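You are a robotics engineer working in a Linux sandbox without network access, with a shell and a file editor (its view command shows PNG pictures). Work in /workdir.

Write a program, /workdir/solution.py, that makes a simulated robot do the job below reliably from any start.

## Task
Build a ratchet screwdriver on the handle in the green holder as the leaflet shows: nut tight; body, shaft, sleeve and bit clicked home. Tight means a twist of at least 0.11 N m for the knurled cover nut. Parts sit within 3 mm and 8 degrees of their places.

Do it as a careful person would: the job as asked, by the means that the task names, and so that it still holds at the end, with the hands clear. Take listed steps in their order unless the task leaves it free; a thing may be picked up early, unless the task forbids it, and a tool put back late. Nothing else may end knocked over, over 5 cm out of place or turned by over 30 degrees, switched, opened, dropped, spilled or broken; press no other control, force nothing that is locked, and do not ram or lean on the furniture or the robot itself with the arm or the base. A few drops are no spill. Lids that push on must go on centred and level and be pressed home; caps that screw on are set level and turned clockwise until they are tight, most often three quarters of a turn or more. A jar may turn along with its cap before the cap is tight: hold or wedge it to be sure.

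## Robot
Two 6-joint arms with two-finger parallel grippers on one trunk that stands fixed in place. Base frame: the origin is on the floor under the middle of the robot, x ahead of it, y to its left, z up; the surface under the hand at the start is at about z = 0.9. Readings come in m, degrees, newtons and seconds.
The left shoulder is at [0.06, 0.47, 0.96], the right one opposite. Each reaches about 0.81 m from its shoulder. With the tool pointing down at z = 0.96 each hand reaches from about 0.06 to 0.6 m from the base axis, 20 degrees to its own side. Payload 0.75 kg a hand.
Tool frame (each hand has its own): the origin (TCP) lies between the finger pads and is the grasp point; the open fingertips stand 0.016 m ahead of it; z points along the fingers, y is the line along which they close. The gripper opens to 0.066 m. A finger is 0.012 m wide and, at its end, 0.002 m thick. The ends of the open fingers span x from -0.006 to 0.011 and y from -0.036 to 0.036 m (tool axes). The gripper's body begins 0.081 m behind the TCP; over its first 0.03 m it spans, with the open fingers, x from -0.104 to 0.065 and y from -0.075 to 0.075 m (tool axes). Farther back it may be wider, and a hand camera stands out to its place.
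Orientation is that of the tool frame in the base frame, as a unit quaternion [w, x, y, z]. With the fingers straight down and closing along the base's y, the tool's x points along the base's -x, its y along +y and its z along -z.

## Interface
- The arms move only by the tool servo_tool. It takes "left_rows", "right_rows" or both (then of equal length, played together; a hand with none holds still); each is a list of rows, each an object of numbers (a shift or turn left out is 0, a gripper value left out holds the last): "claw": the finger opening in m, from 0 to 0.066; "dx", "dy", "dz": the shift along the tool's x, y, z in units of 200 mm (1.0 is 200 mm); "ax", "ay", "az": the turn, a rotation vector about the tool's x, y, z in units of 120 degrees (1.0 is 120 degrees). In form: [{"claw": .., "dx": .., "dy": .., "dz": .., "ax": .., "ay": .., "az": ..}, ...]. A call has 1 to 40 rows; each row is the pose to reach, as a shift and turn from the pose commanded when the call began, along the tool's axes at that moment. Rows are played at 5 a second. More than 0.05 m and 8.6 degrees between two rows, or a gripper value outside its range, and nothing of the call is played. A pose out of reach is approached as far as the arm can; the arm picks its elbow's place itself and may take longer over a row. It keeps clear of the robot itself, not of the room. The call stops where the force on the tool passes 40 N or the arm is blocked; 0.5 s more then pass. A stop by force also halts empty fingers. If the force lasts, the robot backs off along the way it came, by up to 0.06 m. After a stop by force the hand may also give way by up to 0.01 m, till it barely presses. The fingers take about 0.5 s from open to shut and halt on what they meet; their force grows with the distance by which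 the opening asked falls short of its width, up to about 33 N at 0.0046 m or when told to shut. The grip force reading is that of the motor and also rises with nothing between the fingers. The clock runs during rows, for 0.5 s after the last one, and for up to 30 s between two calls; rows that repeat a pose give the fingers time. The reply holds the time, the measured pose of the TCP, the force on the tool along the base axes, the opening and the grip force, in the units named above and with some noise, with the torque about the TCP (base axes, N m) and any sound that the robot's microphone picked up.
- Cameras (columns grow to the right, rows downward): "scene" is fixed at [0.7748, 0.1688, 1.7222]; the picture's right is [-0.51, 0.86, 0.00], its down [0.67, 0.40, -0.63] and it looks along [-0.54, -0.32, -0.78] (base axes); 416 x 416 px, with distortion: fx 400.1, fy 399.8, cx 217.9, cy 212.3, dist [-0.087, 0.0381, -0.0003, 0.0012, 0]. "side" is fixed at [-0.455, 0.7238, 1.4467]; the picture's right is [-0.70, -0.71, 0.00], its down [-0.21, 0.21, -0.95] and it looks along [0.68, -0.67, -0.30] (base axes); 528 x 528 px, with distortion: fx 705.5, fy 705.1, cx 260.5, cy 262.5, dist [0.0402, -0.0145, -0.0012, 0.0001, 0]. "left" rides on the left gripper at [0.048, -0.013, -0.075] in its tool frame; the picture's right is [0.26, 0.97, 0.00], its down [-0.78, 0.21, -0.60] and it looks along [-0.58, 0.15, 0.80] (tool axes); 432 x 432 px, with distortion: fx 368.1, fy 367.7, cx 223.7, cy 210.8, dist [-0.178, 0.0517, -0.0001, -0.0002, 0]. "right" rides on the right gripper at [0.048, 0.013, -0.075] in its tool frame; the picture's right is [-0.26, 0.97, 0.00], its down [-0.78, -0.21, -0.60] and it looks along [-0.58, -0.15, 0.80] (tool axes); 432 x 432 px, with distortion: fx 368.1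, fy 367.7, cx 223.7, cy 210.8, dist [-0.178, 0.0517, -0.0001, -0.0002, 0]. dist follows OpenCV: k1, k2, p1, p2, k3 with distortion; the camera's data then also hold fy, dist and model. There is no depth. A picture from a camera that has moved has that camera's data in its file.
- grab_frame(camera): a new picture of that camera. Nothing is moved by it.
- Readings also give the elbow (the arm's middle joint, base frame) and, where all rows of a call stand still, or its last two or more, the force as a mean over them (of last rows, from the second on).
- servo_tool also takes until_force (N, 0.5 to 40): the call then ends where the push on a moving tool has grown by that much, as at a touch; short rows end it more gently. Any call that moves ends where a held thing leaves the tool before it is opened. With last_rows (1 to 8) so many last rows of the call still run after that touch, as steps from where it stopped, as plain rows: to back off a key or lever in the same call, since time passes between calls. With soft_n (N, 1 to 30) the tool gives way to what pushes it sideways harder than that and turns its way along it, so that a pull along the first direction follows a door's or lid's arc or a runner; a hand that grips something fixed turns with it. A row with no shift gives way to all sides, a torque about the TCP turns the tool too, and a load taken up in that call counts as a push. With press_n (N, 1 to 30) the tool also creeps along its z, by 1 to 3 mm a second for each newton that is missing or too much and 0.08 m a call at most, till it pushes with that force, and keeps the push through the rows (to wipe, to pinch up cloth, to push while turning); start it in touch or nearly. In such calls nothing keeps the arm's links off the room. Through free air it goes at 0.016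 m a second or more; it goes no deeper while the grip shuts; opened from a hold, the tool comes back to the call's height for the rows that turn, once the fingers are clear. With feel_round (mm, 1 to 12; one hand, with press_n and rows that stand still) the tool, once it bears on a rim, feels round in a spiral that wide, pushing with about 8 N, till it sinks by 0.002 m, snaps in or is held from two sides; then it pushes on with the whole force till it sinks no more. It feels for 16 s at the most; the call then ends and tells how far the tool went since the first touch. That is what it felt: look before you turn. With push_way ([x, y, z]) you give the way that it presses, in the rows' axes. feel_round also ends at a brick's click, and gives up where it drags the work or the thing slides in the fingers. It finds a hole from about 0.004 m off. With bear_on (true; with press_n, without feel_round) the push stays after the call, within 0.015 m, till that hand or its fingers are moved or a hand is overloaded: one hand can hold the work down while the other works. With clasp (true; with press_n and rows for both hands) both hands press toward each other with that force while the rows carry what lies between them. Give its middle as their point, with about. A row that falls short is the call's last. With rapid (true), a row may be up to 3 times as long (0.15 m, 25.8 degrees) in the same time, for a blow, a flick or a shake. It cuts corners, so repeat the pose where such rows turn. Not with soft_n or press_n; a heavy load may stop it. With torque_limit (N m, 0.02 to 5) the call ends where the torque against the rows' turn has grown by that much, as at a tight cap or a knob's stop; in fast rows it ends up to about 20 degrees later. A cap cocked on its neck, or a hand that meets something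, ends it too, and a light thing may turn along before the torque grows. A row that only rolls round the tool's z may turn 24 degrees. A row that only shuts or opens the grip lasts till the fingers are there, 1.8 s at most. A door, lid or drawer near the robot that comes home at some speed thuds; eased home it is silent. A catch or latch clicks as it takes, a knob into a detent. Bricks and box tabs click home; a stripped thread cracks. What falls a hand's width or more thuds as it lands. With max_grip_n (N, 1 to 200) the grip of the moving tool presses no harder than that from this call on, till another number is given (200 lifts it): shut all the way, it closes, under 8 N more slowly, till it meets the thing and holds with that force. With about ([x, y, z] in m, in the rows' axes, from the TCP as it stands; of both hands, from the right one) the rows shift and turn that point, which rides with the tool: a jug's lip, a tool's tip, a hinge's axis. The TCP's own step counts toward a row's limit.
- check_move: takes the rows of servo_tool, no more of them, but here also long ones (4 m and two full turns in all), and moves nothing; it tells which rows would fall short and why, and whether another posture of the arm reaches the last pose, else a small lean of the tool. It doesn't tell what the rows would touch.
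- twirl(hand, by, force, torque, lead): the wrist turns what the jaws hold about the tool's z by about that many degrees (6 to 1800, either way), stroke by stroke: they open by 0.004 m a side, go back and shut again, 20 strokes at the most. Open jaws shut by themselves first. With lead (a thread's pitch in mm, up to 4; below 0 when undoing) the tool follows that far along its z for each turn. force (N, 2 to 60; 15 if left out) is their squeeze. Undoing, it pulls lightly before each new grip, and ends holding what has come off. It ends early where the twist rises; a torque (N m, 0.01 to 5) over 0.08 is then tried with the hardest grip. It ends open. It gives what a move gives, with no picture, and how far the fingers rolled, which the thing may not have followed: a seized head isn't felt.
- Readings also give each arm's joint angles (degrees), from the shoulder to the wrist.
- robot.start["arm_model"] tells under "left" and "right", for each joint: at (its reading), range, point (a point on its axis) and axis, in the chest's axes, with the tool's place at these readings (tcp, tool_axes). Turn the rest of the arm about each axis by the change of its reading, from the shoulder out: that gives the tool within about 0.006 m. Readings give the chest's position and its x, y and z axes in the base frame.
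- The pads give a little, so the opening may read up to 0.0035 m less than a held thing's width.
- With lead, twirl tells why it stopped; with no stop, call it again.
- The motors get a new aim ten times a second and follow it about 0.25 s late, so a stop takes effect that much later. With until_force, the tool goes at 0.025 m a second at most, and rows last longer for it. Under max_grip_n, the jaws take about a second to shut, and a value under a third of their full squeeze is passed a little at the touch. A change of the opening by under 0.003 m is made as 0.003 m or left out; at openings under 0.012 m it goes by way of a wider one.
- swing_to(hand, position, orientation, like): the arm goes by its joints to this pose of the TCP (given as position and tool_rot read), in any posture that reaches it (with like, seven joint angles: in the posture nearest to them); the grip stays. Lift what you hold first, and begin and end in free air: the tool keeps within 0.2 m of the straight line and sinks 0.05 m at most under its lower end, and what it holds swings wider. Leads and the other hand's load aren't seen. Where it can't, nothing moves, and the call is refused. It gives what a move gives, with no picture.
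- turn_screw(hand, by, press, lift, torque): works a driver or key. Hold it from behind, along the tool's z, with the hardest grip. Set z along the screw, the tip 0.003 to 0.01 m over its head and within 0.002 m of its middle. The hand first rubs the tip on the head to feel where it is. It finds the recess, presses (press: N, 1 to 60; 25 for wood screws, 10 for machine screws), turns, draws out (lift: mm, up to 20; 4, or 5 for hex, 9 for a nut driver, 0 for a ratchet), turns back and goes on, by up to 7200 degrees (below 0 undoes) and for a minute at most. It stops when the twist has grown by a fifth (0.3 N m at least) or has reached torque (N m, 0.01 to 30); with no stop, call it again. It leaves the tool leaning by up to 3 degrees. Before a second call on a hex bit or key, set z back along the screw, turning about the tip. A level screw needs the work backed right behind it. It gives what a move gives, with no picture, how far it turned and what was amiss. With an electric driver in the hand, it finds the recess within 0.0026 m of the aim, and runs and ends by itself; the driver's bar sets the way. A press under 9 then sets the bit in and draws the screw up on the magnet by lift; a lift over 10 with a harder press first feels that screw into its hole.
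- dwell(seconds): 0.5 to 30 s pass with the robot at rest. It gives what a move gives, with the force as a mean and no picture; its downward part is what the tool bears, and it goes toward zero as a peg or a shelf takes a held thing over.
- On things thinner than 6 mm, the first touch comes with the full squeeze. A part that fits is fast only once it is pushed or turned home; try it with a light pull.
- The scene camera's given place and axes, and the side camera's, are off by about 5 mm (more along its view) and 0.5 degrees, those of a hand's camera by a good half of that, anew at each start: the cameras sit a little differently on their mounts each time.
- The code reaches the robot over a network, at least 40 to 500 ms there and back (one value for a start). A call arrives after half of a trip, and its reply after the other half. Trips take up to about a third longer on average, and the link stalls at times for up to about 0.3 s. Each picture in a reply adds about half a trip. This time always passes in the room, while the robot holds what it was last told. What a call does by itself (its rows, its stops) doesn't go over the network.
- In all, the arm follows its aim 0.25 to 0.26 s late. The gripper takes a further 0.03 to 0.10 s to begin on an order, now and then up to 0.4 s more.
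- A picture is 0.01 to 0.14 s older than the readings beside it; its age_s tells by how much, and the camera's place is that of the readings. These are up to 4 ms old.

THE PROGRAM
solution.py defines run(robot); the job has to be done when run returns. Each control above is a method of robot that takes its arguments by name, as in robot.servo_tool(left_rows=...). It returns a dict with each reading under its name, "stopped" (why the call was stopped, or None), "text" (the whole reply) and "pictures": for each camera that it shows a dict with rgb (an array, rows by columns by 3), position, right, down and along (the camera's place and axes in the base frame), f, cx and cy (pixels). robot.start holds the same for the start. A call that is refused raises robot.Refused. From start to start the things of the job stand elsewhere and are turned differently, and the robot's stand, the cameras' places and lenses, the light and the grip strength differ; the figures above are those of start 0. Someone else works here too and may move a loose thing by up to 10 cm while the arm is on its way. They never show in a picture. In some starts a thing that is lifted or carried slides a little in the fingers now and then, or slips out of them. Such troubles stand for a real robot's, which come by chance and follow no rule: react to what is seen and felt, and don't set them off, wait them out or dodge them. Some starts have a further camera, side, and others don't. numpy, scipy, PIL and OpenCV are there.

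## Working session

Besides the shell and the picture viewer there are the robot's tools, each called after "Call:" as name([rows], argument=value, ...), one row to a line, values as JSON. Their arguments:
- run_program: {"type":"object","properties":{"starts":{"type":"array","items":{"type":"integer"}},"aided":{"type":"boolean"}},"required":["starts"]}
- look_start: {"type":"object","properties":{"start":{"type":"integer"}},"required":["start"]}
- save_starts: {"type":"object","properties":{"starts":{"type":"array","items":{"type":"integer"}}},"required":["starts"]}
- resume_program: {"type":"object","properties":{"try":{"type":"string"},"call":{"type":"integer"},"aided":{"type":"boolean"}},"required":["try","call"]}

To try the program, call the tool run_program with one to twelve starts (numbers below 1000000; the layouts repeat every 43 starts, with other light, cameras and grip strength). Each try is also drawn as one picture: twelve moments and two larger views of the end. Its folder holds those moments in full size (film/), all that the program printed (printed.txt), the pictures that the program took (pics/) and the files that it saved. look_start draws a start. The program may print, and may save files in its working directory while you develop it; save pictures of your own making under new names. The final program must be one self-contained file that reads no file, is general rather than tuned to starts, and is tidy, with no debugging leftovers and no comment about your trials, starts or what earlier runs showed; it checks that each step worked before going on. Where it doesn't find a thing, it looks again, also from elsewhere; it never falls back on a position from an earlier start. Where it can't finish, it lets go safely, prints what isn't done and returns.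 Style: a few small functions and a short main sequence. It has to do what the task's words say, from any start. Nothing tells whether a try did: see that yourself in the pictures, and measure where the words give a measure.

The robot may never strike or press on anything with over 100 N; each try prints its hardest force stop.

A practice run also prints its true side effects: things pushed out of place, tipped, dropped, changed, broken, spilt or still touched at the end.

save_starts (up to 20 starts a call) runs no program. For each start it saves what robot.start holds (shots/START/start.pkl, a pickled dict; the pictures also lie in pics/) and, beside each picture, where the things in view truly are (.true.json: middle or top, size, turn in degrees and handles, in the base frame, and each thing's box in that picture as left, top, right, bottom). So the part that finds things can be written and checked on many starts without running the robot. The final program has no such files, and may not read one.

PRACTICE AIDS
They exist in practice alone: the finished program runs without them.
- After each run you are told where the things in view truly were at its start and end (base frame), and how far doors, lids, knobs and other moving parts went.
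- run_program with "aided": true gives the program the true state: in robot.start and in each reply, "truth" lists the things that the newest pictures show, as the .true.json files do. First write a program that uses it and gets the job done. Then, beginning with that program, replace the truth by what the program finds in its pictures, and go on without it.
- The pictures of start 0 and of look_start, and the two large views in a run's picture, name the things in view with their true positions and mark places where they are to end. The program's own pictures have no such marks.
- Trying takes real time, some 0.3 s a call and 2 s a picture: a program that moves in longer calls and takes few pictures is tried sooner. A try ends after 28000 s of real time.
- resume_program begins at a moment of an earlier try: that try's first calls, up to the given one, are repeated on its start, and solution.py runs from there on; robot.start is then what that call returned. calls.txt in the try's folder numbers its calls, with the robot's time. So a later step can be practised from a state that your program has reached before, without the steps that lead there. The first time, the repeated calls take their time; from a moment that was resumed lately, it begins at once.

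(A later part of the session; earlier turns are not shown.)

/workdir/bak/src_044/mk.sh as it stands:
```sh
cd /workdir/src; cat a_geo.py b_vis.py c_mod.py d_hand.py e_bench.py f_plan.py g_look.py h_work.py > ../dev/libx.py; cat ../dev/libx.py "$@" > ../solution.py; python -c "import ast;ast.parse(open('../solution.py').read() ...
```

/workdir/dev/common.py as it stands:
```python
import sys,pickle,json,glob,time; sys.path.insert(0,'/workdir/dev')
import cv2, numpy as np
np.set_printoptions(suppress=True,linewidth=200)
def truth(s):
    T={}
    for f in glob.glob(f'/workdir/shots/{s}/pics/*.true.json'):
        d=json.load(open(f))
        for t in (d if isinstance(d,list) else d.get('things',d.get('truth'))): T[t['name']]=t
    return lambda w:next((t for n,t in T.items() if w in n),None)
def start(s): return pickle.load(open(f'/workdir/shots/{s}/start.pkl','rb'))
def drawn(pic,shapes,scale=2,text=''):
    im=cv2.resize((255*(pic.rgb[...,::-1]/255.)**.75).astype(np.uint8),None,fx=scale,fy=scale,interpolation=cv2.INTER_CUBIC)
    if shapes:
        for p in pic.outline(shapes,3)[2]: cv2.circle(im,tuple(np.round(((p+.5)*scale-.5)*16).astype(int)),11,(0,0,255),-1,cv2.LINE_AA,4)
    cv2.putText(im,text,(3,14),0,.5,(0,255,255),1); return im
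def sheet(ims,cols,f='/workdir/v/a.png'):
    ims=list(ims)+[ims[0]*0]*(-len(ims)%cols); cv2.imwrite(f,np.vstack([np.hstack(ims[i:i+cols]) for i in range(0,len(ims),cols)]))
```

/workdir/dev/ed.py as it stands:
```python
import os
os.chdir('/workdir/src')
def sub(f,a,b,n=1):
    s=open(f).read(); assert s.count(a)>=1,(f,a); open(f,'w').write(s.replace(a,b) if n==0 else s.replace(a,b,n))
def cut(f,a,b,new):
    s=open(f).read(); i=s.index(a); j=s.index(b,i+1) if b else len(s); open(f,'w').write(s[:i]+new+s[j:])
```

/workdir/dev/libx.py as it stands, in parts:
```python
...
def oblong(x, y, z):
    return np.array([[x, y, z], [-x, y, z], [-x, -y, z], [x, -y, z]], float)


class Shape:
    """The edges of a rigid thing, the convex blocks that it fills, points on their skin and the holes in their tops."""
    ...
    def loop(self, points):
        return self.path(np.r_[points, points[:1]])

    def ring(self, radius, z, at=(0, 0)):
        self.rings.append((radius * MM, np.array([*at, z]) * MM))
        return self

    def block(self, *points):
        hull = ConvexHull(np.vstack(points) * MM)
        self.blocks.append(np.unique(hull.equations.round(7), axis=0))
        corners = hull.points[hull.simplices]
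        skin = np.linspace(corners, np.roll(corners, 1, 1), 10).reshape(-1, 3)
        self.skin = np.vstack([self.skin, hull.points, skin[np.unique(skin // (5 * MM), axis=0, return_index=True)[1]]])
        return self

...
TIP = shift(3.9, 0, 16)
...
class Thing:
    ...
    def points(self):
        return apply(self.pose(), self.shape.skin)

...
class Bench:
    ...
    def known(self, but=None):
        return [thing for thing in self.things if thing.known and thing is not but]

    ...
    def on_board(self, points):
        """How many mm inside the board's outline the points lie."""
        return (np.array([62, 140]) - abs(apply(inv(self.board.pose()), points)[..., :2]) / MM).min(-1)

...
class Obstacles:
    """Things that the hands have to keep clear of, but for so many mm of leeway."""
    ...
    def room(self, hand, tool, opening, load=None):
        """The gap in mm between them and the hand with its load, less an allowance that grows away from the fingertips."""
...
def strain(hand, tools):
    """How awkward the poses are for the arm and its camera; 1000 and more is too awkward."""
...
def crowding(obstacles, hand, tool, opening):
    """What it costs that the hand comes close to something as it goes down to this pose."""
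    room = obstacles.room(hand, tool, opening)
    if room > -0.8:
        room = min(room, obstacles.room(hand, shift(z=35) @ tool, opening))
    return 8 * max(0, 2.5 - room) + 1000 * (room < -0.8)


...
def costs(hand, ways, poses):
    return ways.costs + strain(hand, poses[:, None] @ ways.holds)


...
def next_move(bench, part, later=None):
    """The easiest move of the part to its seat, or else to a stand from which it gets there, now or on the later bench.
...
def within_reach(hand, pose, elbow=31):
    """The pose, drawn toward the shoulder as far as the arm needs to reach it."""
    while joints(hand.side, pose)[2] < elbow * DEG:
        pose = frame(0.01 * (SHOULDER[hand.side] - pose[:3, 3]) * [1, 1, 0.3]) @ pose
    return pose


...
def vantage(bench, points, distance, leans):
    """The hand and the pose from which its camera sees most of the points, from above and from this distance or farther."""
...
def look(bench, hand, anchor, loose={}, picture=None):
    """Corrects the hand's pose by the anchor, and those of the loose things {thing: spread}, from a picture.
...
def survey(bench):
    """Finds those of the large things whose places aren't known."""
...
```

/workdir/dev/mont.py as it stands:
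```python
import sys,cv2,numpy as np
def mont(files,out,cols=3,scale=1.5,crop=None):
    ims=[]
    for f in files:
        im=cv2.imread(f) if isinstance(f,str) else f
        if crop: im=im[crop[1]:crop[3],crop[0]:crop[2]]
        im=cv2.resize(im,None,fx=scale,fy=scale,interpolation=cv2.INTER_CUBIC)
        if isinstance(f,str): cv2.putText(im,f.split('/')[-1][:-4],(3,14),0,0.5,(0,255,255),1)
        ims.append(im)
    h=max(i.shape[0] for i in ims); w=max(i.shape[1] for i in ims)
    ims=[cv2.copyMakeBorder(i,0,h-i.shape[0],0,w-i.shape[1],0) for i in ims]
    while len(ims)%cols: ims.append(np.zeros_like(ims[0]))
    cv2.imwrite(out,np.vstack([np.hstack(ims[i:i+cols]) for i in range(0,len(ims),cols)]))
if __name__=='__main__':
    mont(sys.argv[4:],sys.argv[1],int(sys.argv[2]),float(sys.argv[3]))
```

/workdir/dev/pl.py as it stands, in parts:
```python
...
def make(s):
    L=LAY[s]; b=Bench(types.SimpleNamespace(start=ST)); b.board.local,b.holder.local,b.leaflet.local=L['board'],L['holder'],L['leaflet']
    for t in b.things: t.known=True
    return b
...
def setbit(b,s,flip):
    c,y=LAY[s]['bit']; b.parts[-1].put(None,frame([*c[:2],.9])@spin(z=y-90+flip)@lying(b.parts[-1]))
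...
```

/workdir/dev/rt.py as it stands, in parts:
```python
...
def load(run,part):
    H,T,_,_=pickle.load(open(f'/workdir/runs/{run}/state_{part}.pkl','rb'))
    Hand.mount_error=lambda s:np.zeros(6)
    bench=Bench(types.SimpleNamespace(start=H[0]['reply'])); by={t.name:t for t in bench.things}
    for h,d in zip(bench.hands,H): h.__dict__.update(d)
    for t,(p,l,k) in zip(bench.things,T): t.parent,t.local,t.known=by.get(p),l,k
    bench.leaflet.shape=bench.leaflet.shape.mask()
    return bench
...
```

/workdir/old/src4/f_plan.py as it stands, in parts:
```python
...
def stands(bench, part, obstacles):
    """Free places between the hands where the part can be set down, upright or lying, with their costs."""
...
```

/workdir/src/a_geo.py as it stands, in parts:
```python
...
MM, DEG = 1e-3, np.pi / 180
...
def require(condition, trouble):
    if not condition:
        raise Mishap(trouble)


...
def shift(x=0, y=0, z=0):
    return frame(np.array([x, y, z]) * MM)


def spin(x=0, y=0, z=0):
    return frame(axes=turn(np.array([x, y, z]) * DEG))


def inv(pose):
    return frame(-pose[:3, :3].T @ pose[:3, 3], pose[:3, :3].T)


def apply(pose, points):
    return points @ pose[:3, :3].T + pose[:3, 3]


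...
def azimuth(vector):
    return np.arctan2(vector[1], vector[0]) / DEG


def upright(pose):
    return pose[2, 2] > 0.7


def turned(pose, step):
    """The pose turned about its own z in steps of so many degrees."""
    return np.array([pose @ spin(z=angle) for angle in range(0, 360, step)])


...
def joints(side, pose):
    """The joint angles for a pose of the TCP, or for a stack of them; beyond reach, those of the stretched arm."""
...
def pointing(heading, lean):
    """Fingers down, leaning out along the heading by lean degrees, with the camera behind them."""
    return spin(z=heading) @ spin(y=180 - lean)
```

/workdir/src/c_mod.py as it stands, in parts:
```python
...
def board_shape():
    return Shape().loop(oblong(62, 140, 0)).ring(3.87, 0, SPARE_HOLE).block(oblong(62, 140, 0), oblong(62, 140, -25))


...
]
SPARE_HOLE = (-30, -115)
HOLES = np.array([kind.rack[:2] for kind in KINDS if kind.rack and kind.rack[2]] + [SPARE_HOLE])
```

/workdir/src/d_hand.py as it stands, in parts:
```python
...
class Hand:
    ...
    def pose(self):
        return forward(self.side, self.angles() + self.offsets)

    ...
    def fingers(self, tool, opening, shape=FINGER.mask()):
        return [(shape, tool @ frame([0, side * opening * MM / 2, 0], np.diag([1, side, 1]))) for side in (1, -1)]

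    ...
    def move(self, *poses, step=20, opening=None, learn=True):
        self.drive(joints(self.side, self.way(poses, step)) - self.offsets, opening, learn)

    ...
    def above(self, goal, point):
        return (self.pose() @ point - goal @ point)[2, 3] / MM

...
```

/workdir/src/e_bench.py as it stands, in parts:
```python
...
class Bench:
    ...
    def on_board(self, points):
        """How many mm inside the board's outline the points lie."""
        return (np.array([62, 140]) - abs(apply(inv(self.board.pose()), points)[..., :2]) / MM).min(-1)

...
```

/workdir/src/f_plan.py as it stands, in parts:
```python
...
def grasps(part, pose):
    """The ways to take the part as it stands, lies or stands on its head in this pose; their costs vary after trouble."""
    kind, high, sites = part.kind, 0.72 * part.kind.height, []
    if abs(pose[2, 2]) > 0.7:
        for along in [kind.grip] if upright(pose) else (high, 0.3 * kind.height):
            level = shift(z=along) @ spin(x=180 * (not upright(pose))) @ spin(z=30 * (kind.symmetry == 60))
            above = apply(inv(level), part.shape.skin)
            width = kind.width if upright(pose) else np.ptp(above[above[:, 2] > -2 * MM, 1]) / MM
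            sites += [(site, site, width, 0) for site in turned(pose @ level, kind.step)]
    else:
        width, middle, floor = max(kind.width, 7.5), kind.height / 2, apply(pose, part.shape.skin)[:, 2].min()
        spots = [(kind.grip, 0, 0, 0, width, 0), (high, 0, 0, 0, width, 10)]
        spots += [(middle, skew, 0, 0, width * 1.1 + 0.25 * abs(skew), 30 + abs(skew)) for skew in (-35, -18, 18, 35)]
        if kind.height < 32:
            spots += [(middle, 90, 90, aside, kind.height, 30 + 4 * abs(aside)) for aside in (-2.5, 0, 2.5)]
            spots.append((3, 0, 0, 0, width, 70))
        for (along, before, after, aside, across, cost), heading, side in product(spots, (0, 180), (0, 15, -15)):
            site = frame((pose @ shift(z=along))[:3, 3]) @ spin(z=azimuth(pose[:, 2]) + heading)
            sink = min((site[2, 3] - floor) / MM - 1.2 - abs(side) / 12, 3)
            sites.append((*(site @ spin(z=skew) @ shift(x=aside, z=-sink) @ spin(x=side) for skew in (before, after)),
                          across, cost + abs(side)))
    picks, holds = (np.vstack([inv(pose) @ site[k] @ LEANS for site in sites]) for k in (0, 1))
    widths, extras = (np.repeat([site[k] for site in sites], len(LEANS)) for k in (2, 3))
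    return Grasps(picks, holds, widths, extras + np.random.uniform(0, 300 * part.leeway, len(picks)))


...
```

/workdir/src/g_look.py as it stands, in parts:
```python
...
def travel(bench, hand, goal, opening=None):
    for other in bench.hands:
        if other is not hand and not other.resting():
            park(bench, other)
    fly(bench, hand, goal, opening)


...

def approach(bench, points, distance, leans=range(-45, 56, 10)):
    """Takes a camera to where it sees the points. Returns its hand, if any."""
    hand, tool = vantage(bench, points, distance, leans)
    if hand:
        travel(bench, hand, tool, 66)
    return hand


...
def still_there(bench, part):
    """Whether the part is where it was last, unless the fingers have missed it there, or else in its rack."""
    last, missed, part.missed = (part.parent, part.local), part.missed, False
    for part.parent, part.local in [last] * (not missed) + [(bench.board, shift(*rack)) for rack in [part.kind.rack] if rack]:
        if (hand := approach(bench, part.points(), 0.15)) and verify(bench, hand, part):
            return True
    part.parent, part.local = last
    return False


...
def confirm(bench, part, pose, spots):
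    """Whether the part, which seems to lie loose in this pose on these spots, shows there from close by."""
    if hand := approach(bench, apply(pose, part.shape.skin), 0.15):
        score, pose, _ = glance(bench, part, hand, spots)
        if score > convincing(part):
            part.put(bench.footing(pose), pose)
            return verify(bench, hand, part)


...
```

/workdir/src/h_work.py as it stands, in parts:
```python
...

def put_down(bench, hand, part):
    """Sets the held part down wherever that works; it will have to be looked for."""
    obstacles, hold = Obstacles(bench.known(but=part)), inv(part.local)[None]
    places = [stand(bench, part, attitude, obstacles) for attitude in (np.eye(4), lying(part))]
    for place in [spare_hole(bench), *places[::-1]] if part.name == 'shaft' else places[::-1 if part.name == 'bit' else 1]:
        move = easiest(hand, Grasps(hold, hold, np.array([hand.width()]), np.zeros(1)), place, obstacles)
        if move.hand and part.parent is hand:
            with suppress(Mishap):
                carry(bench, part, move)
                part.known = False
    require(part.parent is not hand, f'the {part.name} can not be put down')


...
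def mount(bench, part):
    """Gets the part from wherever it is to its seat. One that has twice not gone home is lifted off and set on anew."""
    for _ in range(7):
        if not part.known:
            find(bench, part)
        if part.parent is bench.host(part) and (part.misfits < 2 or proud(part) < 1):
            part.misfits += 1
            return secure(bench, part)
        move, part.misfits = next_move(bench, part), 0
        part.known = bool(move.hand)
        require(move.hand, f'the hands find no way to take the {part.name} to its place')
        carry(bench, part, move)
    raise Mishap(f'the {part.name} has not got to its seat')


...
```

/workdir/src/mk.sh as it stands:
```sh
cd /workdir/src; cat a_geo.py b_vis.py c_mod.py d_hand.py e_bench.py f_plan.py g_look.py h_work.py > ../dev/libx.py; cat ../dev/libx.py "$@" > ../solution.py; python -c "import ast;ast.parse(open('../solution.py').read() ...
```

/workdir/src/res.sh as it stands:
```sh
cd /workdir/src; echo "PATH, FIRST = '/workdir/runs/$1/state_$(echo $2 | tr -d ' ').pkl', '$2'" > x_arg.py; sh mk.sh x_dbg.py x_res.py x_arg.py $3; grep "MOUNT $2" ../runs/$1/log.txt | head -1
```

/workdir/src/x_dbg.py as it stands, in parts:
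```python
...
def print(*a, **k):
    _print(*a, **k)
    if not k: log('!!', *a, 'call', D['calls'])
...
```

```bash
cd /workdir/src; PYTHONPATH=../dev python - <<'E'
from ed import *
sub('f_plan.py',"""            above = apply(inv(level), part.shape.skin)
            width = kind.width if upright(pose) else np.ptp(above[above[:, 2] > -2 * MM, 1]) / MM
            sites += [(site, site, width, 0) for site in turned(pose @ level, kind.step)]
""","""            skin = apply(inv(level), part.shape.skin) / MM
            sites += [(site, site, np.ptp(skin[skin[:, 2] > -2, 1]), 0) for site in turned(pose @ level, kind.step)]
""")
E
sh mk.sh x_dbg.py; cd ../dev; python - <<'E'
from pl2 import *
b=make(1); setbit(b,1,0)
for p in b.parts: print(p.name,p.kind.width,set(grasps(p,np.eye(4)).widths.round(2)))
E
cd ..; awk '/MOUNT bit/{f=1} f' runs/044_start82/log.txt | cut -c1-190 | head -70
```

```text
body 30.6 {np.float64(30.6)}
bush 14 {np.float64(14.0)}
pawl 1 5 {np.float64(5.0)}
pawl 2 5 {np.float64(5.0)}
gear 11.1 {np.float64(11.06)}
collar 38 {np.float64(38.0)}
nut 38.8 {np.float64(38.8)}
shaft 10.6 {np.float64(10.54)}
magnet 5.9 {np.float64(5.9)}
sleeve 15 {np.float64(14.92)}
bit 6.35 {np.float64(6.35)}
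MOUNT bit call 715 clock 1579.9 real 1467
 plan bit left cost 221 lean 15 -15 w8 to table  [0.338, 0.127, 0.928] [-44, 34, 69, -1, 63, 95] [-56, 11, 100, 8, 56, 60] 18s
   look 158 l d6.0 [2.4 -2.8 1.8 -0.3 1.3 0.2] 0.68  bit:0.53 [0.3 -0.3 0.0 -0.1 -0.3 -1.0] T [0.464, 0.073] y-50 t90 z0.9
   look 159 l d1.0 [-0.4 0.2 0.3 -0.0 -0.1 -0.0] 0.64  bit:0.57 [0.0 -0.1 0.0 0.2 0.0 -0.8] T [0.464, 0.073] y-50 t90 z0.9
   look 160 l d0.6 [0.1 0.0 -0.1 0.0 -0.1 -0.0] 0.61  bit:0.53 [-0.0 -0.1 0.0 0.2 0.1 0.2] T [0.464, 0.073] y-50 t90 z0.9
  picked F[-1.1, 1.8, -1.9] w5.3
   route bit 3 [ 0.  0. 57.] [ 0.  0. 25.] 0s
   look 161 l d4.0 [-1.2 -0.2 0.4 -0.3 0.0 0.2] 0.57/0.66 board:0.84 bit:0.64 [-0.8 0.0 -0.3 16.2 4.4 -1.8] T [0.327, 0.111] y-29 t91 z0.947
   look 162 l d3.2 [-0.2 -1.8 -0.5 -0.0 0.1 -0.1] 0.70 board:0.80 bit:0.59 [-0.0 -0.0 0.1 -0.4 0.1 0.0] T [0.329, 0.111] y-33 t87 z0.94
  release [2.2 -0.6 0.5 1.0 -0.1 -0.8] F[0.3, 0.9, 2.9] w5.3
   look 163 l d4.0 [-0.6 -1.9 -0.6 0.2 -0.2 0.4] 0.79 board:0.87 bit:0.57 [0.3 0.3 -0.0 0.1 0.0 -2.5] T [0.331, 0.111] y-33 t90 z0.925
   look 164 l d0.5 [0.0 0.0 0.0 -0.0 0.0 -0.0] 0.79 board:0.88 bit:0.57 [0.0 0.0 -0.0 0.0 0.0 -0.1] T [0.331, 0.111] y-33 t90 z0.925
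    among 57 [0.0 0.0 -0.0 0.0 0.0 -0.2] yaw 107
 plan bit left cost 129 lean -45 45 w8 to table up [0.291, -0.165, 0.9] [-68, 38, 68, 36, 102, 53] [-73, 41, 66, 18, 30, -25] 25s
   look 165 l d4.0 [0.4 0.5 -0.9 -0.4 0.2 0.7] 0.76  bit:0.67 [-0.0 -0.2 0.0 0.0 0.1 -0.7] T [0.331, 0.111] y-33 t90 z0.925
   look 166 l d0.8 [0.2 0.3 -0.3 0.0 -0.0 0.3] 0.63  bit:0.60 [-0.2 -0.1 0.0 -0.0 0.0 0.8] T [0.331, 0.111] y-33 t90 z0.925
   look 167 l d0.6 [0.2 -0.1 -0.2 -0.0 -0.0 0.0] 0.67  bit:0.65 [0.1 0.1 0.0 0.0 0.1 -0.4] T [0.331, 0.111] y-33 t90 z0.925
  picked F[2.6, -7.6, 1.1] w5.6
   route bit 3 [ 0.  0. 25.] [ 0.  0. 30.] 1s
   look 168 l d4.0 [-1.1 -1.0 -0.0 0.0 1.0 1.0] 0.73 board:-1.00 bit:0.60 [0.1 0.0 -0.2 0.1 -0.5 0.2] T [0.286, -0.17] y29 t1 z0.92
   look 169 l d0.7 [0.2 -0.1 -0.1 0.1 0.0 0.0] 0.73 board:-1.00 bit:0.65 [0.0 0.0 0.0 0.1 -0.1 0.1] T [0.288, -0.171] y28 t1 z0.906
  release [1.8 0.5 1.2 0.8 -0.5 -0.1] F[2.2, -7.2, 4.0] w5.6
   look 170 r d6.0 [-0.1 -3.7 1.1 -0.4 0.2 0.4] 0.63  bit:0.74 [-0.1 0.0 0.0 0.1 0.3 0.5] T [0.289, -0.17] y29 t0 z0.9
   look 171 r d0.5 [0.0 -0.0 -0.0 0.0 -0.0 0.0] 0.64  bit:0.73 [-0.0 0.0 0.0 0.0 0.1 -0.0] T [0.289, -0.17] y29 t0 z0.9
    among 73 60 60 44 43 39 [-0.0 -0.0 0.0 0.0 0.1 -0.0] yaw -59
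 plan bit right cost 29 lean 25 25 w6 to sleeve up [0.375, -0.115, 1.12] [58, -2, 122, -18, 39, 40] [53, 9, 65, -10, 83, 23] 0s
   look 172 r d3.1 [-0.2 0.5 -2.5 0.6 -0.5 1.0] 0.66  bit:0.64 [0.1 -0.9 -0.0 0.0 -0.5 -2.7] T [0.289, -0.17] y29 t0 z0.9
   look 173 r d1.1 [0.8 0.1 0.4 0.0 -0.0 0.1] 0.69  bit:0.60 [-0.0 -0.1 -0.0 -0.0 -0.1 -0.8] T [0.289, -0.17] y29 t0 z0.9
   look 174 r d1.0 [0.5 0.1 0.6 -0.0 -0.0 -0.1] 0.61  bit:0.56 [0.0 0.1 -0.0 -0.2 -0.1 -0.4] T [0.289, -0.17] y29 t0 z0.9
  picked F[0.0, 1.4, -0.7] w5.3
   route bit 3 [  0.   0. 234.] [0. 0. 0.] 2s
   look 175 r d4.0 [-1.9 -0.5 -0.3 0.1 -0.1 -0.1] 0.79 sleeve:0.79 bit:0.73 [-0.3 0.2 0.6 0.0 -0.7 0.6] T [0.371, -0.119] y30 t1 z1.147
   look 176 r d0.7 [-0.1 -0.1 -0.4 -0.0 0.0 0.0] 0.79 sleeve:0.80 bit:0.67 [0.1 -0.0 -0.0 0.1 0.2 0.1] T [0.372, -0.119] y31 t1 z1.138
     enter [0.9 0.8 -1.9 0.1 0.2 0.0] F[-1.7, -1.7, -0.4] w5.3 5 None
     sink [0.9 1.4 0.2 0.6 -0.6 0.2] F[1.0, 2.0, 5.6] w5.3 2 False
   look 177 r d1.0 [0.0 0.0 -0.4 0.2 -0.3 0.2] 0.72 sleeve:0.75 bit:0.48 [0.0 -0.0 -0.0 0.0 0.0 0.0] T [0.374, -0.119] y30 t0 z1.125
  release [-0.8 -0.2 5.8 1.2 -1.4 0.3] F[1.0, 2.0, 5.6] w5.3
   look 178 r d1.2 [0.4 0.4 0.6 -0.0 0.1 0.1] 0.70  bit:0.56 [0.1 -0.1 2.0 -0.2 -0.0 -0.8] T [0.373, -0.12] y30 t1 z1.125
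   look 179 r d4.0 [0.4 2.0 0.3 -0.2 0.1 0.0] 0.72/0.74  bit:0.38 [-0.2 0.1 0.1 -0.3 -0.4 0.9] T [0.373, -0.12] y30 t1 z1.125
!! the bit is not where it was call 827
 recover [None, None] [12.3, 12.6]
MOUNT bit call 830 clock 1821.6 real 1623
 find bit
   look 180 r d0.5 [-0.0 -0.0 -0.1 0.0 -0.0 0.0] 0.66  bit:-1.00 [0.0 -0.0 -0.0 -0.0 0.0 -0.1] T [0.373, -0.12] y30 t1 z1.125
    among 0 0 0 0 0 0 [-0.0 -0.0 0.1 -0.0 -0.0 -0.1] yaw -62
   look 181 r d0.5 [-0.0 -0.0 -0.0 0.0 -0.0 0.0] 0.66 holder:0.69 bit:-1.00 [0.0 -0.0 -0.0 -0.0 0.0 -0.0] T [0.373, -0.12] y30 t1 z1.125
    among 0 0 0 0 0 0 [0.0 -0.0 -0.1 -0.0 0.0 -0.0] yaw -62
   look 182 r d4.0 [2.9 -1.2 -1.6 -0.4 -0.1 0.4] 0.61  board:0.78 T [0.37, 0.166] y-90 t0 z0.9
   sight 183 0.35 0.20 0.29 0.26 0.18 0.17 ([0.422, 0.032, 0.928], np.float64(0.0), 180) 1s
   sight 184 0.35 0.32 0.22 0.16 0.19 0.27 ([0.422, 0.032, 0.928], np.float64(0.0), 180) 1s
   sight 185 0.23 0.29 0.19 0.18 0.20 0.25 ([0.32, -0.021, 0.903], np.float64(0.0), 109) 1s
   sight 186 0.26 0.22 0.20 0.27 0.21 0.20 ([0.475, 0.023, 0.903], np.float64(0.0), 18) 1s
   sight 187 0.28 0.26 0.17 0.23 0.19 0.20 ([0.485, 0.025, 0.903], np.float64(0.0), -170) 1s
   sight 188 0.15 0.16 0.26 0.22 0.21 0.23 ([0.419, 0.023, 0.903], np.float64(0.0), -180) 1s
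  glance bit 0.50 [0.404, 0.032, 0.928] T [0.373, -0.12] y30 t1 z1.125
   look 189 r d4.0 [2.5 0.8 -2.0 -0.2 -0.0 0.2] 0.62  board:-1.00 T 
   sight 190 0.27 0.28 0.39 0.25 0.34 0.27 ([0.246, -0.206, 0.903], np.float64(0.0), -89) 1s
   sight 191 0.27 0.28 0.35 0.34 0.27 0.25 ([0.246, -0.211, 0.903], np.float64(0.0), -88) 0s
   sight 192 0.18 0.07 0.18 0.11 0.16 0.15 ([0.411, -0.164, 0.903], np.float64(0.0), -69) 0s
   sight 193 0.12 0.40 0.04 0.25 0.16 0.45 ([0.339, -0.165, 0.903], np.float64(0.0), -1) 1s
  glance bit 0.45 [0.356, -0.165, 0.903] T [0.373, -0.12] y30 t1 z1.125
   look 194 r d4.0 [0.2 0.3 -0.3 0.0 -0.0 0.3] 0.83  board:0.91 T [0.37, 0.166] y-90 t0 z0.9
   sight 195 0.16 0.19 0.14 0.18 0.20 0.12 ([0.399, 0.159, 0.928], np.float64(0.0), -111) 1s
   sight 196 0.17 0.20 0.15 0.17 0.16 0.13 ([0.4, 0.206, 0.928], np.float64(0.0), -170) 0s
   sight 197 0.18 0.17 0.16 0.14 0.14 0.15 ([0.341, 0.188, 0.928], np.float64(0.0), -152) 0s
   sight 198 0.18 0.19 0.15 0.19 0.15 0.16 ([0.341, 0.231, 0.928], np.float64(0.0), -151) 0s
   sight 199 0.20 0.20 0.16 0.20 0.21 0.14 ([0.505, 0.033, 0.9], np.float64(1.0), 45) 0s
   sight 200 0.19 0.19 0.16 0.17 0.18 0.19 ([0.316, -0.014, 0.903], np.float64(0.0), -39) 1s
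   sight 201 0.25 0.20 0.22 0.24 0.24 0.24 ([0.339, 0.022, 0.903], np.float64(0.0), -179) 0s
   sight 202 0.21 0.20 0.21 0.19 0.24 0.28 ([0.453, 0.015, 0.9], np.float64(1.0), 15) 0s
```

```bash
cd /workdir; awk '/MOUNT bit/{f=1} f' runs/044_start82/log.txt | grep -v "sight\|glance" | cut -c1-170 | sed -n 48,140p | grep -v "board:.* T .*z0.9$\|board:-1" | tail -42; cd runs/044_start82; ls | grep -E "^(177|178|179|180)"; cd ../..; python dev/mont.py v/a.png 2 0.6 runs/044_start82/177bit.jpg runs/044_start82/178bit.jpg runs/044_start82/179bit.jpg runs/044_start82/180bit.jpg
```

```text
   look 203 r d4.0 [-2.6 0.6 -0.1 -0.2 0.2 0.2] 0.69  board:0.87 T 
   look 276 r d6.0 [-0.6 -0.2 -0.3 0.1 -0.2 -0.1] 0.68  board:0.85 T 
   look 337 r d6.0 [0.5 -1.9 -1.8 0.0 -0.0 -0.2] 0.83  board:0.90 T 
!! the bit is not to be seen call 917
 recover [None, None] [66.1, 65.5]
MOUNT bit call 920 clock 2222.3 real 1888
 find bit
   look 385 r d0.5 [-0.0 0.0 0.0 -0.0 -0.0 -0.0] 0.67  bit:-1.00 [0.1 0.0 -0.0 -0.0 0.0 -0.0] T [0.373, -0.12] y30 t1 z1.125
    among 0 0 0 0 0 0 [0.1 0.0 -0.2 -0.0 0.0 -0.1] yaw -62
   look 386 r d0.5 [-0.0 -0.0 -0.0 0.0 -0.0 -0.0] 0.67 holder:0.68 bit:-1.00 [0.0 0.0 0.0 -0.0 0.0 -0.0] T [0.373, -0.12] y30 t1 z1.125
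    among 0 0 0 0 0 0 [0.0 0.0 0.0 -0.0 0.0 -0.0] yaw -62
   look 396 r d4.0 [-1.7 3.2 -2.1 -0.4 -0.9 -0.3] 0.64  board:0.85 T 
   look 428 r d6.0 [0.3 0.6 -0.4 -0.0 0.2 0.1] 0.68  board:0.88 T 
   look 499 r d2.8 [-0.9 0.4 0.2 -0.2 0.1 -0.1] 0.70  board:0.90 T 
   look 570 r d4.0 [-0.5 0.1 -0.3 -0.0 -0.0 -0.2] 0.69  board:0.88 T 
   look 593 r d6.0 [1.1 -1.6 0.2 -0.3 -0.2 -0.2] 0.72  board:0.91 T 
!! the bit is not to be seen call 1014
 recover [None, None] [66.1, 65.5]
MOUNT bit call 1017 clock 2647.8 real 2152
 find bit
   look 598 r d0.5 [-0.0 -0.0 -0.0 0.0 -0.0 0.0] 0.67  bit:-1.00 [0.0 -0.0 -0.1 -0.0 0.0 -0.0] T [0.373, -0.12] y30 t1 z1.125
    among 0 0 0 0 0 0 [0.1 -0.1 -0.4 -0.0 0.0 -0.0] yaw -62
   look 599 r d0.5 [-0.0 -0.0 -0.0 0.0 0.0 -0.0] 0.67 holder:0.66 bit:-1.00 [0.0 -0.0 0.0 -0.0 0.0 -0.0] T [0.373, -0.12] y30 t1 z1.125
    among 0 0 0 0 0 0 [0.0 -0.0 -0.0 -0.0 0.0 -0.0] yaw -62
   look 618 r d6.0 [0.6 -1.0 -0.9 0.3 0.2 -0.0] 0.64  board:0.81 T 
   look 679 r d6.0 [0.0 -0.2 -0.5 0.2 -0.2 0.2] 0.69  board:0.89 T 
177bit.jpg
178bit.jpg
179bit.jpg
180bit.jpg
```

View /workdir/v/a.png

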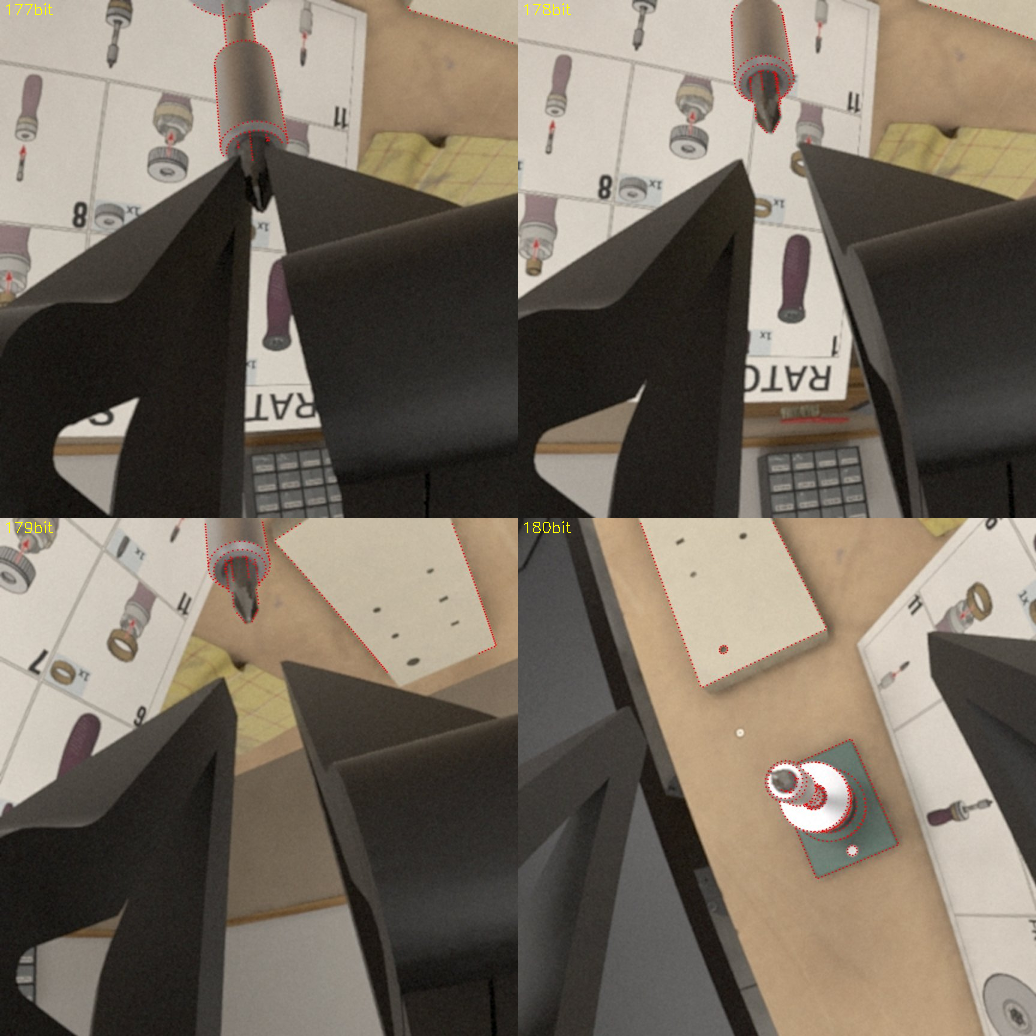

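```bash
cd /workdir/src; PYTHONPATH=../dev python - <<'E'
from ed import *
sub('g_look.py','''def approach(bench, points, distance, leans=range(-45, 56, 10)):
    """Takes a camera to where it sees the points. Returns its hand, if any."""
    hand, tool = vantage(bench, points, distance, leans)
    if hand:
        travel(bench, hand, tool, 66)
    return hand
''','''def approach(bench, points, distance, leans):
    """Takes a camera to where it sees the points. Returns its hand, if any."""
    hand, tool = vantage(bench, points, distance, leans)
    if hand:
        travel(bench, hand, tool, 66)
    return hand


def close_up(bench, part, pose):
    """Takes a camera close to the part in this pose, but not right over one that stands."""
    return approach(bench, apply(pose, part.shape.skin), 0.15, range(-15 if abs(pose[2, 2]) > 0.7 else -45, 56, 10))
''')
sub('g_look.py',"(hand := approach(bench, part.points(), 0.15))","(hand := close_up(bench, part, part.pose()))")
sub('g_look.py',"hand := approach(bench, apply(pose, part.shape.skin), 0.15):","hand := close_up(bench, part, pose):")
E
sh mk.sh x_dbg.py; cd ../dev; (python pl2.py all 33 37 0 > /tmp/p1.txt 2>&1 &  python pl2.py all 5 14 20 > /tmp/p2.txt 2>&1; wait); cat /tmp/p1.txt /tmp/p2.txt | cut -c1-330
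```

```text
37 L76/20t,R12/20 L82/20t,R22/20 L101/15t,R38/20 L91/15t,R27/25 L77/10b,R22/25 L79/20t,R10/20 R38/30 L83/15,R27/30 L93/10b,R41/30 R50/35 | late482/502 L482/40>40b_,R143/45>-45b,R42/35 79s
0 L55/10t,R2/10 L63/10t,R12/10 L67/10t,R11/0 L67/10t,R11/0 L56/10t,R4/10 R29/30 R10/20 R51/35 R36/30 R13/20 | late242 R242/21>21t_,L114/45>-45b,R11/20 72s
5 L69/20t,R9/15 L78/15t,R20/15 L90/10b,R31/25 L82/10b,R23/25 L71/15t,R14/20 R66/35 R26/25 L70/10,R18/25 R59/35 R37/35 | late281/300 L281/-33>-33b_,L138/-45>45t,R40/30 76s
14 L70/20b,R8/15 L75/10b,R23/20 L88/15b,R21/20 L85/15b,R18/20 R62/35 R11/15 R2/10 R25/25 R18/15 R11/20 | late219 R219/16>16b_,L113/45>-45b,R12/20 63s
20 L62/15t,R3/10 L64/10t,R12/10 L76/15t,R16/10 R65/35 L68/20t,R4/10 R18/25 R6/15 R35/30 R18/20 R6/15 | late140 R140/-25>65b,R7/15 64s
```

```bash
cd /workdir/dev; python - <<'E'
from rt import *
b=load('044_start76','shaft1'); part=[p for p in b.parts if p.name=='shaft'][0]
m=next_move(b,part); print(m.cost,m.hand.side,m.place.parent.name)
for h in (0,2,68,85):
    t=shift(z=h)@part.pose()@m.pick; w=within_reach(m.hand,t); print(h,(joints('right',w)/DEG).round(),((w-t)[:3,3]/MM).round(1), (inv(t)@w)[:3,3].round(4))
b=load('044_start80','bit3'); part=b.parts[-1]
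for lw in (0,.05,.1,.2):
    part.leeway=lw; m=next_move(b,part); print(lw,m.cost,m.hand and m.hand.side)
E
```

```text
76.52954171120707 right gear
0 [ 55.  47.  41.   5.  63. -10.] [0. 0. 0.] [0. 0. 0.]
2 [ 55.  47.  40.   5.  63. -10.] [0. 0. 0.] [0. 0. 0.]
68 [55. 42. 36.  5. 72. -9.] [-10.8 -16.3  -0.6] [ 0.0171  0.0025 -0.0091]
85 [55. 41. 35.  5. 74. -9.] [-14.3 -21.6  -1.1] [ 0.0228  0.0033 -0.0119]
0 1000 None
0.05 1000 None
0.1 1000 None
0.2 1000 None
```

```bash
cd /workdir/dev; cat > t80.py <<'E'
from rt import *
b=load('044_start80',sys.argv[1]); part=b.parts[-1]; part.known=True
print(part.pose()[:3,3].round(4), azimuth(part.pose()[:,2]), b.board.pose()[:3,3].round(4), azimuth(b.board.pose()[:,0]), b.on_board(part.points()).max(), b.leaflet.pose()[:3,3].round(3))
now=Obstacles(b.known(but=part)); G=grasps(part,part.pose())
for hand in b.hands:
    tools=part.pose()@G.picks; st=strain(hand,tools); ok=np.flatnonzero(st<1000)
    rooms=np.array([[now.room(hand,tools[k],G.widths[k]+g) for g in (9,4)] for k in ok])
    print(hand.side,len(ok))
    if len(ok):
      for j in np.argsort(-rooms[:,1])[:8]:
        k=ok[j]; print('  ',rooms[j].round(1),'up %.1f'%now.room(hand,shift(z=35)@tools[k],G.widths[k]+4),'w%.1f'%G.widths[k],'c%.0f'%G.costs[k],'st%.0f'%st[k],(joints(hand.side,tools[k])/DEG).round(),(G.holds[k]@TIP)[:3,3].round(4), G.holds[k][2,:3].round(2))
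E
python t80.py bit3; python t80.py bit;  grep -n "found\|plan" ../runs/044_start80/log.txt | sed -n '1,3p' | cut -c1-200; python - <<'E'
from pl2 import *
b=make(37); setbit(b,37,0); p=b.parts[-1]; print(p.pose()[:3,3],azimuth(p.pose()[:,2]),b.board.pose()[:3,3],azimuth(b.board.pose()[:,0]),b.on_board(p.points()).max())
E
```

```text
[0.5215 0.113  0.9032] -121.25656727325173 [0.451  0.1541 0.9252] -7.6777897798811 -2.739735031312307 [ 0.647 -0.213  0.9  ]
right 9
   [-13.3 -13.2] up 8.6 w7.5 c10 st73 [ 50.  56.  38.  10.  42. -14.] [-0.0011 -0.      0.0148] [ 0.7  -0.   -0.71]
   [-13.6 -13.6] up 10.8 w12.8 c63 st66 [50. 55. 40.  6. 38. 13.] [-0.0023  0.0008  0.0093] [ 0.7   0.   -0.71]
   [-14.7 -14.1] up 7.0 w12.8 c63 st78 [ 49.  56.  38.  15.  41. -41.] [-0.0023 -0.0008  0.0093] [ 0.7  -0.   -0.71]
   [-15.3 -15.3] up 7.9 w7.5 c25 st60 [ 54.  54.  43. -11.  38.  -5.] [-0.0023 -0.0008  0.0148] [ 0.7  -0.   -0.71]
   [-15.3 -15.3] up 11.1 w7.5 c15 st75 [ 54.  56.  38. -11.  40.  -6.] [-0.0023 -0.0008  0.0088] [ 0.7  -0.   -0.71]
   [-15.9 -15.9] up 9.0 w7.5 c10 st62 [ 49.  52.  49.  14.  31. -18.] [-0.0014 -0.      0.0151] [ 0.64 -0.   -0.77]
   [-18.5 -18.5] up 10.7 w12.8 c48 st68 [ 54.  54.  44. -19.  34.  25.] [-0.0014 -0.      0.0096] [ 0.64 -0.   -0.77]
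   [-18.5 -18.5] up 9.4 w7.5 c0 st66 [ 50.  54.  45.  13.  33. -17.] [-0.0014 -0.      0.0091] [ 0.64 -0.   -0.77]
left 340
   [-5.8 -4.7] up 11.3 w25.0 c55 st52 [-34.  50.  39. -15.  85.  -2.] [0.0007 0.003  0.0125] [ 0.02 -0.97  0.25]
   [-6.2 -5.1] up 10.6 w25.0 c55 st17 [-34.  44.  51. -15.  75.  -1.] [0.0006 0.0035 0.0125] [ 0.04 -0.97  0.25]
   [-6.5 -5.4] up 9.6 w25.0 c55 st9 [-34.  39.  60. -15.  65.  -0.] [0.0004 0.004  0.0124] [ 0.07 -0.97  0.25]
   [-6.8 -5.7] up 10.6 w25.0 c55 st5 [-34.  35.  68. -16.  56.   1.] [0.0001 0.0044 0.0123] [ 0.09 -0.97  0.24]
   [-7.8 -5.9] up 10.4 w7.5 c85 st32 [-26.  41.  62. -39.  70. 111.] [-0.0012 -0.0005  0.0059] [-0.82  0.    0.57]
   [-8.1 -5.9] up 10.7 w7.5 c85 st26 [-28.  40.  62. -34.  68. 108.] [-0.0007 -0.0004  0.0056] [-0.87  0.    0.5 ]
   [-7.1 -6. ] up 11.6 w25.0 c55 st8 [-34.  32.  75. -17.  48.   2.] [-0.0003  0.0048  0.0122] [ 0.11 -0.97  0.23]
   [-8.4 -6.1] up 10.8 w7.5 c85 st21 [-29.  39.  63. -28.  67. 104.] [-0.0003 -0.0003  0.0053] [-0.91  0.    0.42]
[0.5221 0.1148 0.9032] -120.31963086271477 [0.4509 0.1535 0.9252] -7.62289541854862 -3.419591686272696 [ 0.647 -0.213  0.9  ]
right 5
   [-13.9 -13.9] up 8.8 w12.8 c63 st72 [50. 56. 38.  7. 39. 11.] [-0.0023  0.0008  0.0093] [ 0.71  0.   -0.71]
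   [-15.3 -15.3] up 9.2 w7.5 c25 st64 [ 53.  54.  42. -10.  38.  -7.] [-0.0023 -0.0008  0.0148] [ 0.71 -0.   -0.71]
   [-16.7 -16.7] up 9.2 w7.5 c10 st64 [ 49.  52.  47.  15.  32. -20.] [-0.0014  0.      0.0151] [ 0.64  0.   -0.77]
   [-18.5 -18.5] up 9.5 w7.5 c0 st68 [ 49.  54.  43.  14.  34. -19.] [-0.0015  0.      0.0091] [ 0.64  0.   -0.77]
   [-18.5 -18.5] up 8.4 w12.8 c48 st69 [ 54.  54.  43. -17.  34.  23.] [-0.0015  0.      0.0096] [ 0.64  0.   -0.77]
left 347
   [-5.  -3.9] up 11.7 w25.0 c55 st48 [-33.  50.  40. -15.  84.  -3.] [0.0007 0.003  0.0125] [ 0.02 -0.97  0.26]
   [-6.4 -4.1] up 12.2 w7.5 c0 st85 [-23.  57.  38. -49.  92.  99.] [-0.0014  0.      0.0149] [-0.64 -0.    0.76]
   [-5.4 -4.3] up 11.2 w25.0 c55 st16 [-34.  44.  52. -15.  74.  -2.] [0.0006 0.0035 0.0125] [ 0.04 -0.97  0.25]
   [-6.8 -4.5] up 12.2 w7.5 c0 st83 [-24.  56.  38. -45.  92.  97.] [-0.0012  0.      0.0152] [-0.71 -0.    0.71]
   [-5.7 -4.6] up 10.2 w25.0 c55 st8 [-34.  39.  61. -15.  65.  -1.] [0.0004 0.0039 0.0124] [ 0.07 -0.97  0.25]
   [-4.7 -4.7] up 12.2 w7.5 c70 st88 [-22.  58.  37. -49.  93.  99.] [-0.0015  0.      0.0059] [-0.64 -0.    0.76]
   [-6.  -4.9] up 10.6 w25.0 c55 st5 [-34.  35.  68. -15.  56.   0.] [0.0001 0.0044 0.0123] [ 0.09 -0.97  0.24]
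   [-6.2 -5.3] up 11.7 w25.0 c55 st8 [-34.  32.  75. -16.  47.   1.] [-0.0003  0.0048  0.0122] [ 0.11 -0.97  0.23]
76: found [0.525 0.113 0.903] T [0.507, 0.104] y-30 t90 z0.9
77: plan none
78: plan none
[0.51325    0.11482532 0.903175  ] -119.99999999999999 [0.44  0.151 0.925] -6.0 -3.8916753859040654
```

```bash
cd /workdir; grep -l "board has been moved" runs/*/log.txt | head; cat src/x_res.py; python - <<'E'
import json
d=json.load(open('/workdir/shots/4/pics/000_scene.true.json'))
for t in (d if isinstance(d,list) else d.get('things',d.get('truth'))):
    if 'board' in t['name'] or 'holder' in t['name'] or 'leaf' in t['name'] or 'rag' in t['name'] or 'cloth' in t['name']: print(t)
E
grep -h "board" runs/04*/printed.txt | sort | uniq -c | head
```

```text
def run(robot):
    bench = resumed(Counted(robot), PATH)
    try:
        for part in bench.parts[[p.name for p in bench.parts].index(FIRST):]:
            bench.right.clicked = False
            persist(bench, mount, part)
        persist(bench, withdraw)
    except Exception: log(traceback.format_exc())
    pickle.dump(D.get('shots'), open('shots.pkl', 'wb'))
{'name': 'bit holder sleeve', 'centre': [0.363, -0.004, 0.94], 'size': [0.015, 0.015, 0.03], 'yaw': -81.0, 'tilt': 0, 'foot_top_z': [0.925, 0.955], 'box': [266, 269, 273, 278]}
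{'name': 'beige parts board', 'centre': [0.381, 0.07, 0.912], 'size': [0.28, 0.124, 0.025], 'yaw': -81.0, 'tilt': 0, 'foot_top_z': [0.9, 0.925], 'box': [242, 260, 354, 314]}
```

```bash
cd /workdir/src; PYTHONPATH=../dev python - <<'E'
from ed import *
sub('c_mod.py',"""    return Shape().loop(oblong(62, 140, 0)).ring(3.87, 0, SPARE_HOLE).block(oblong(62, 140, 0), oblong(62, 140, -25))
""","""    return Shape().loop(oblong(*BOARD, 0)).ring(3.87, 0, SPARE_HOLE).block(oblong(*BOARD, 0), oblong(*BOARD, -25))
""")
sub('c_mod.py',"SPARE_HOLE = (-30, -115)\n","BOARD, SPARE_HOLE = np.array([62, 140]), (-30, -115)\n")
sub('e_bench.py',"(np.array([62, 140]) - abs(","(BOARD - abs(")
sub('h_work.py','''def put_down(bench, hand, part):''','''def make_room(bench, part):
    """Slides the board a little away from a part that lies too close to it for the fingers."""
    obstacles, spot = Obstacles(bench.known()), apply(inv(bench.board.pose()), part.points()).mean(0)[:2] / MM
    axis = np.argmax(abs(spot) - BOARD)
    edge = spin(z=azimuth(np.eye(2)[axis] * spot)) @ shift(x=BOARD[axis], z=-15)
    options = [(strain(hand, tool) + crowding(obstacles, hand, tool, 0) + abs(along), hand, way)
               for hand, along, heading, lean in product(bench.hands, range(-50, 51, 25), range(0, 360, 30), (0, 15, 30, 45))
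               for way in [shift(15, along) @ pointing(heading, lean) @ inv(TIP)] for tool in [bench.board.pose() @ edge @ way]]
    cost, hand, way = min(options, key=lambda option: option[0])
    require(cost < 1000, f'the {part.name} lies too close to the board')
    travel(bench, hand, bench.board.pose() @ edge @ shift(z=40) @ way, 0)
    look(bench, hand, bench.board)
    hand.move(*(bench.board.pose() @ edge @ shift(x=x, z=z) @ way for x, z in ((0, 0), (-32, 0), (-10, 0), (-10, 40))), step=3)
    bench.board.known = False
    survey(bench)


def put_down(bench, hand, part):''')
sub('h_work.py',"""        part.known = bool(move.hand)
""","""        if not move.hand and part.parent is None and bench.on_board(part.points()).max() > -12:
            make_room(bench, part)
        part.known = bool(move.hand)
""")
E
sh res.sh 044_start80 bit
```

```text
MOUNT bit call 1190 clock 2589.2 real 2007
```

Call:
resume_program(try="044_start80", call=1190, aided=true)

```text
start 80: the program ran to its end; ended at 3189 s after 235 calls; force stops 0; side effects: none; picture: runs/045_start80/film.png
truly, at the start (base frame, m): small bronze bush middle [0.421, 0.263, 0.931], turned -96.0 degrees; steel pawl middle [0.416, 0.218, 0.929], turned -96.0 degrees; steel pawl middle [0.412, 0.173, 0.929], turned -96.0 degrees; ratchet gear middle [0.474, 0.187, 0.932], turned -96.0 degrees; fluted selector collar middle [0.464, 0.09, 0.932], turned -96.0 degrees; rod magnet middle [0.408, 0.129, 0.928], turned -96.0 degrees; ratchet body middle [0.479, 0.247, 0.927], turned -96.0 degrees; knurled cover nut middle [0.459, 0.032, 0.934], turned -96.0 degrees; screwdriver shaft middle [0.469, 0.138, 0.95], turned -96.0 degrees; bit holder sleeve middle [0.403,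 0.084, 0.94], turned -96.0 degrees; deep nineteen millimetre socket middle [0.474, -0.531, 0.938], turned -99.0 degrees; short twelve millimetre socket middle [0.413, -0.589, 0.919], turned -96.0 degrees; beige parts board middle [0.44, 0.151, 0.912], turned -96.0 degrees; short nineteen millimetre socket middle [0.413, -0.65, 0.919], turned -94.0 degrees; short twenty-two millimetre socket middle [0.485, -0.588, 0.919], turned -98.0 degrees; deep twenty-four millimetre socket middle [0.549, -0.531, 0.938], turned -79.0 degrees
truly, at the end (base frame, m): small bronze bush middle [0.473, -0.12, 1.025], turned -123.0 degrees; steel pawl middle [0.473, -0.11, 1.033], turned 90.0 degrees; steel pawl middle [0.473, -0.13, 1.033], turned 89.0 degrees; ratchet gear middle [0.473, -0.12, 1.038], turned -64.0 degrees; fluted selector collar middle [0.473, -0.12, 1.026], turned -86.0 degrees; rod magnet middle [0.473, -0.12, 1.113], turned -82.0 degrees; ratchet body middle [0.473, -0.12, 1.017], turned -90.0 degrees; knurled cover nut middle [0.473, -0.12, 1.042], turned -122.0 degrees; screwdriver shaft middle [0.473, -0.12, 1.078], turned -124.0 degrees; bit holder sleeve middle [0.473, -0.12, 1.118], turned -89.0 degrees; new cross-head bit middle [0.392, -0.027, 0.912], turned -162.0 degrees; bare screwdriver handle middle [0.473, -0.12, 0.962], turned -90.0 degrees; beige parts board middle [0.414, 0.156, 0.912], turned -96.0 degrees; screwdriver leaflet middle [0.649, -0.205, 1.033], turned -89.0 degrees
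the parts board is not to be seen
the fingers have missed the bit
the bit is not where it was
the bit is not where it was
the bit is not where it was
the fingers have missed the bit
the bit is not where it was
the fingers have missed the bit
```

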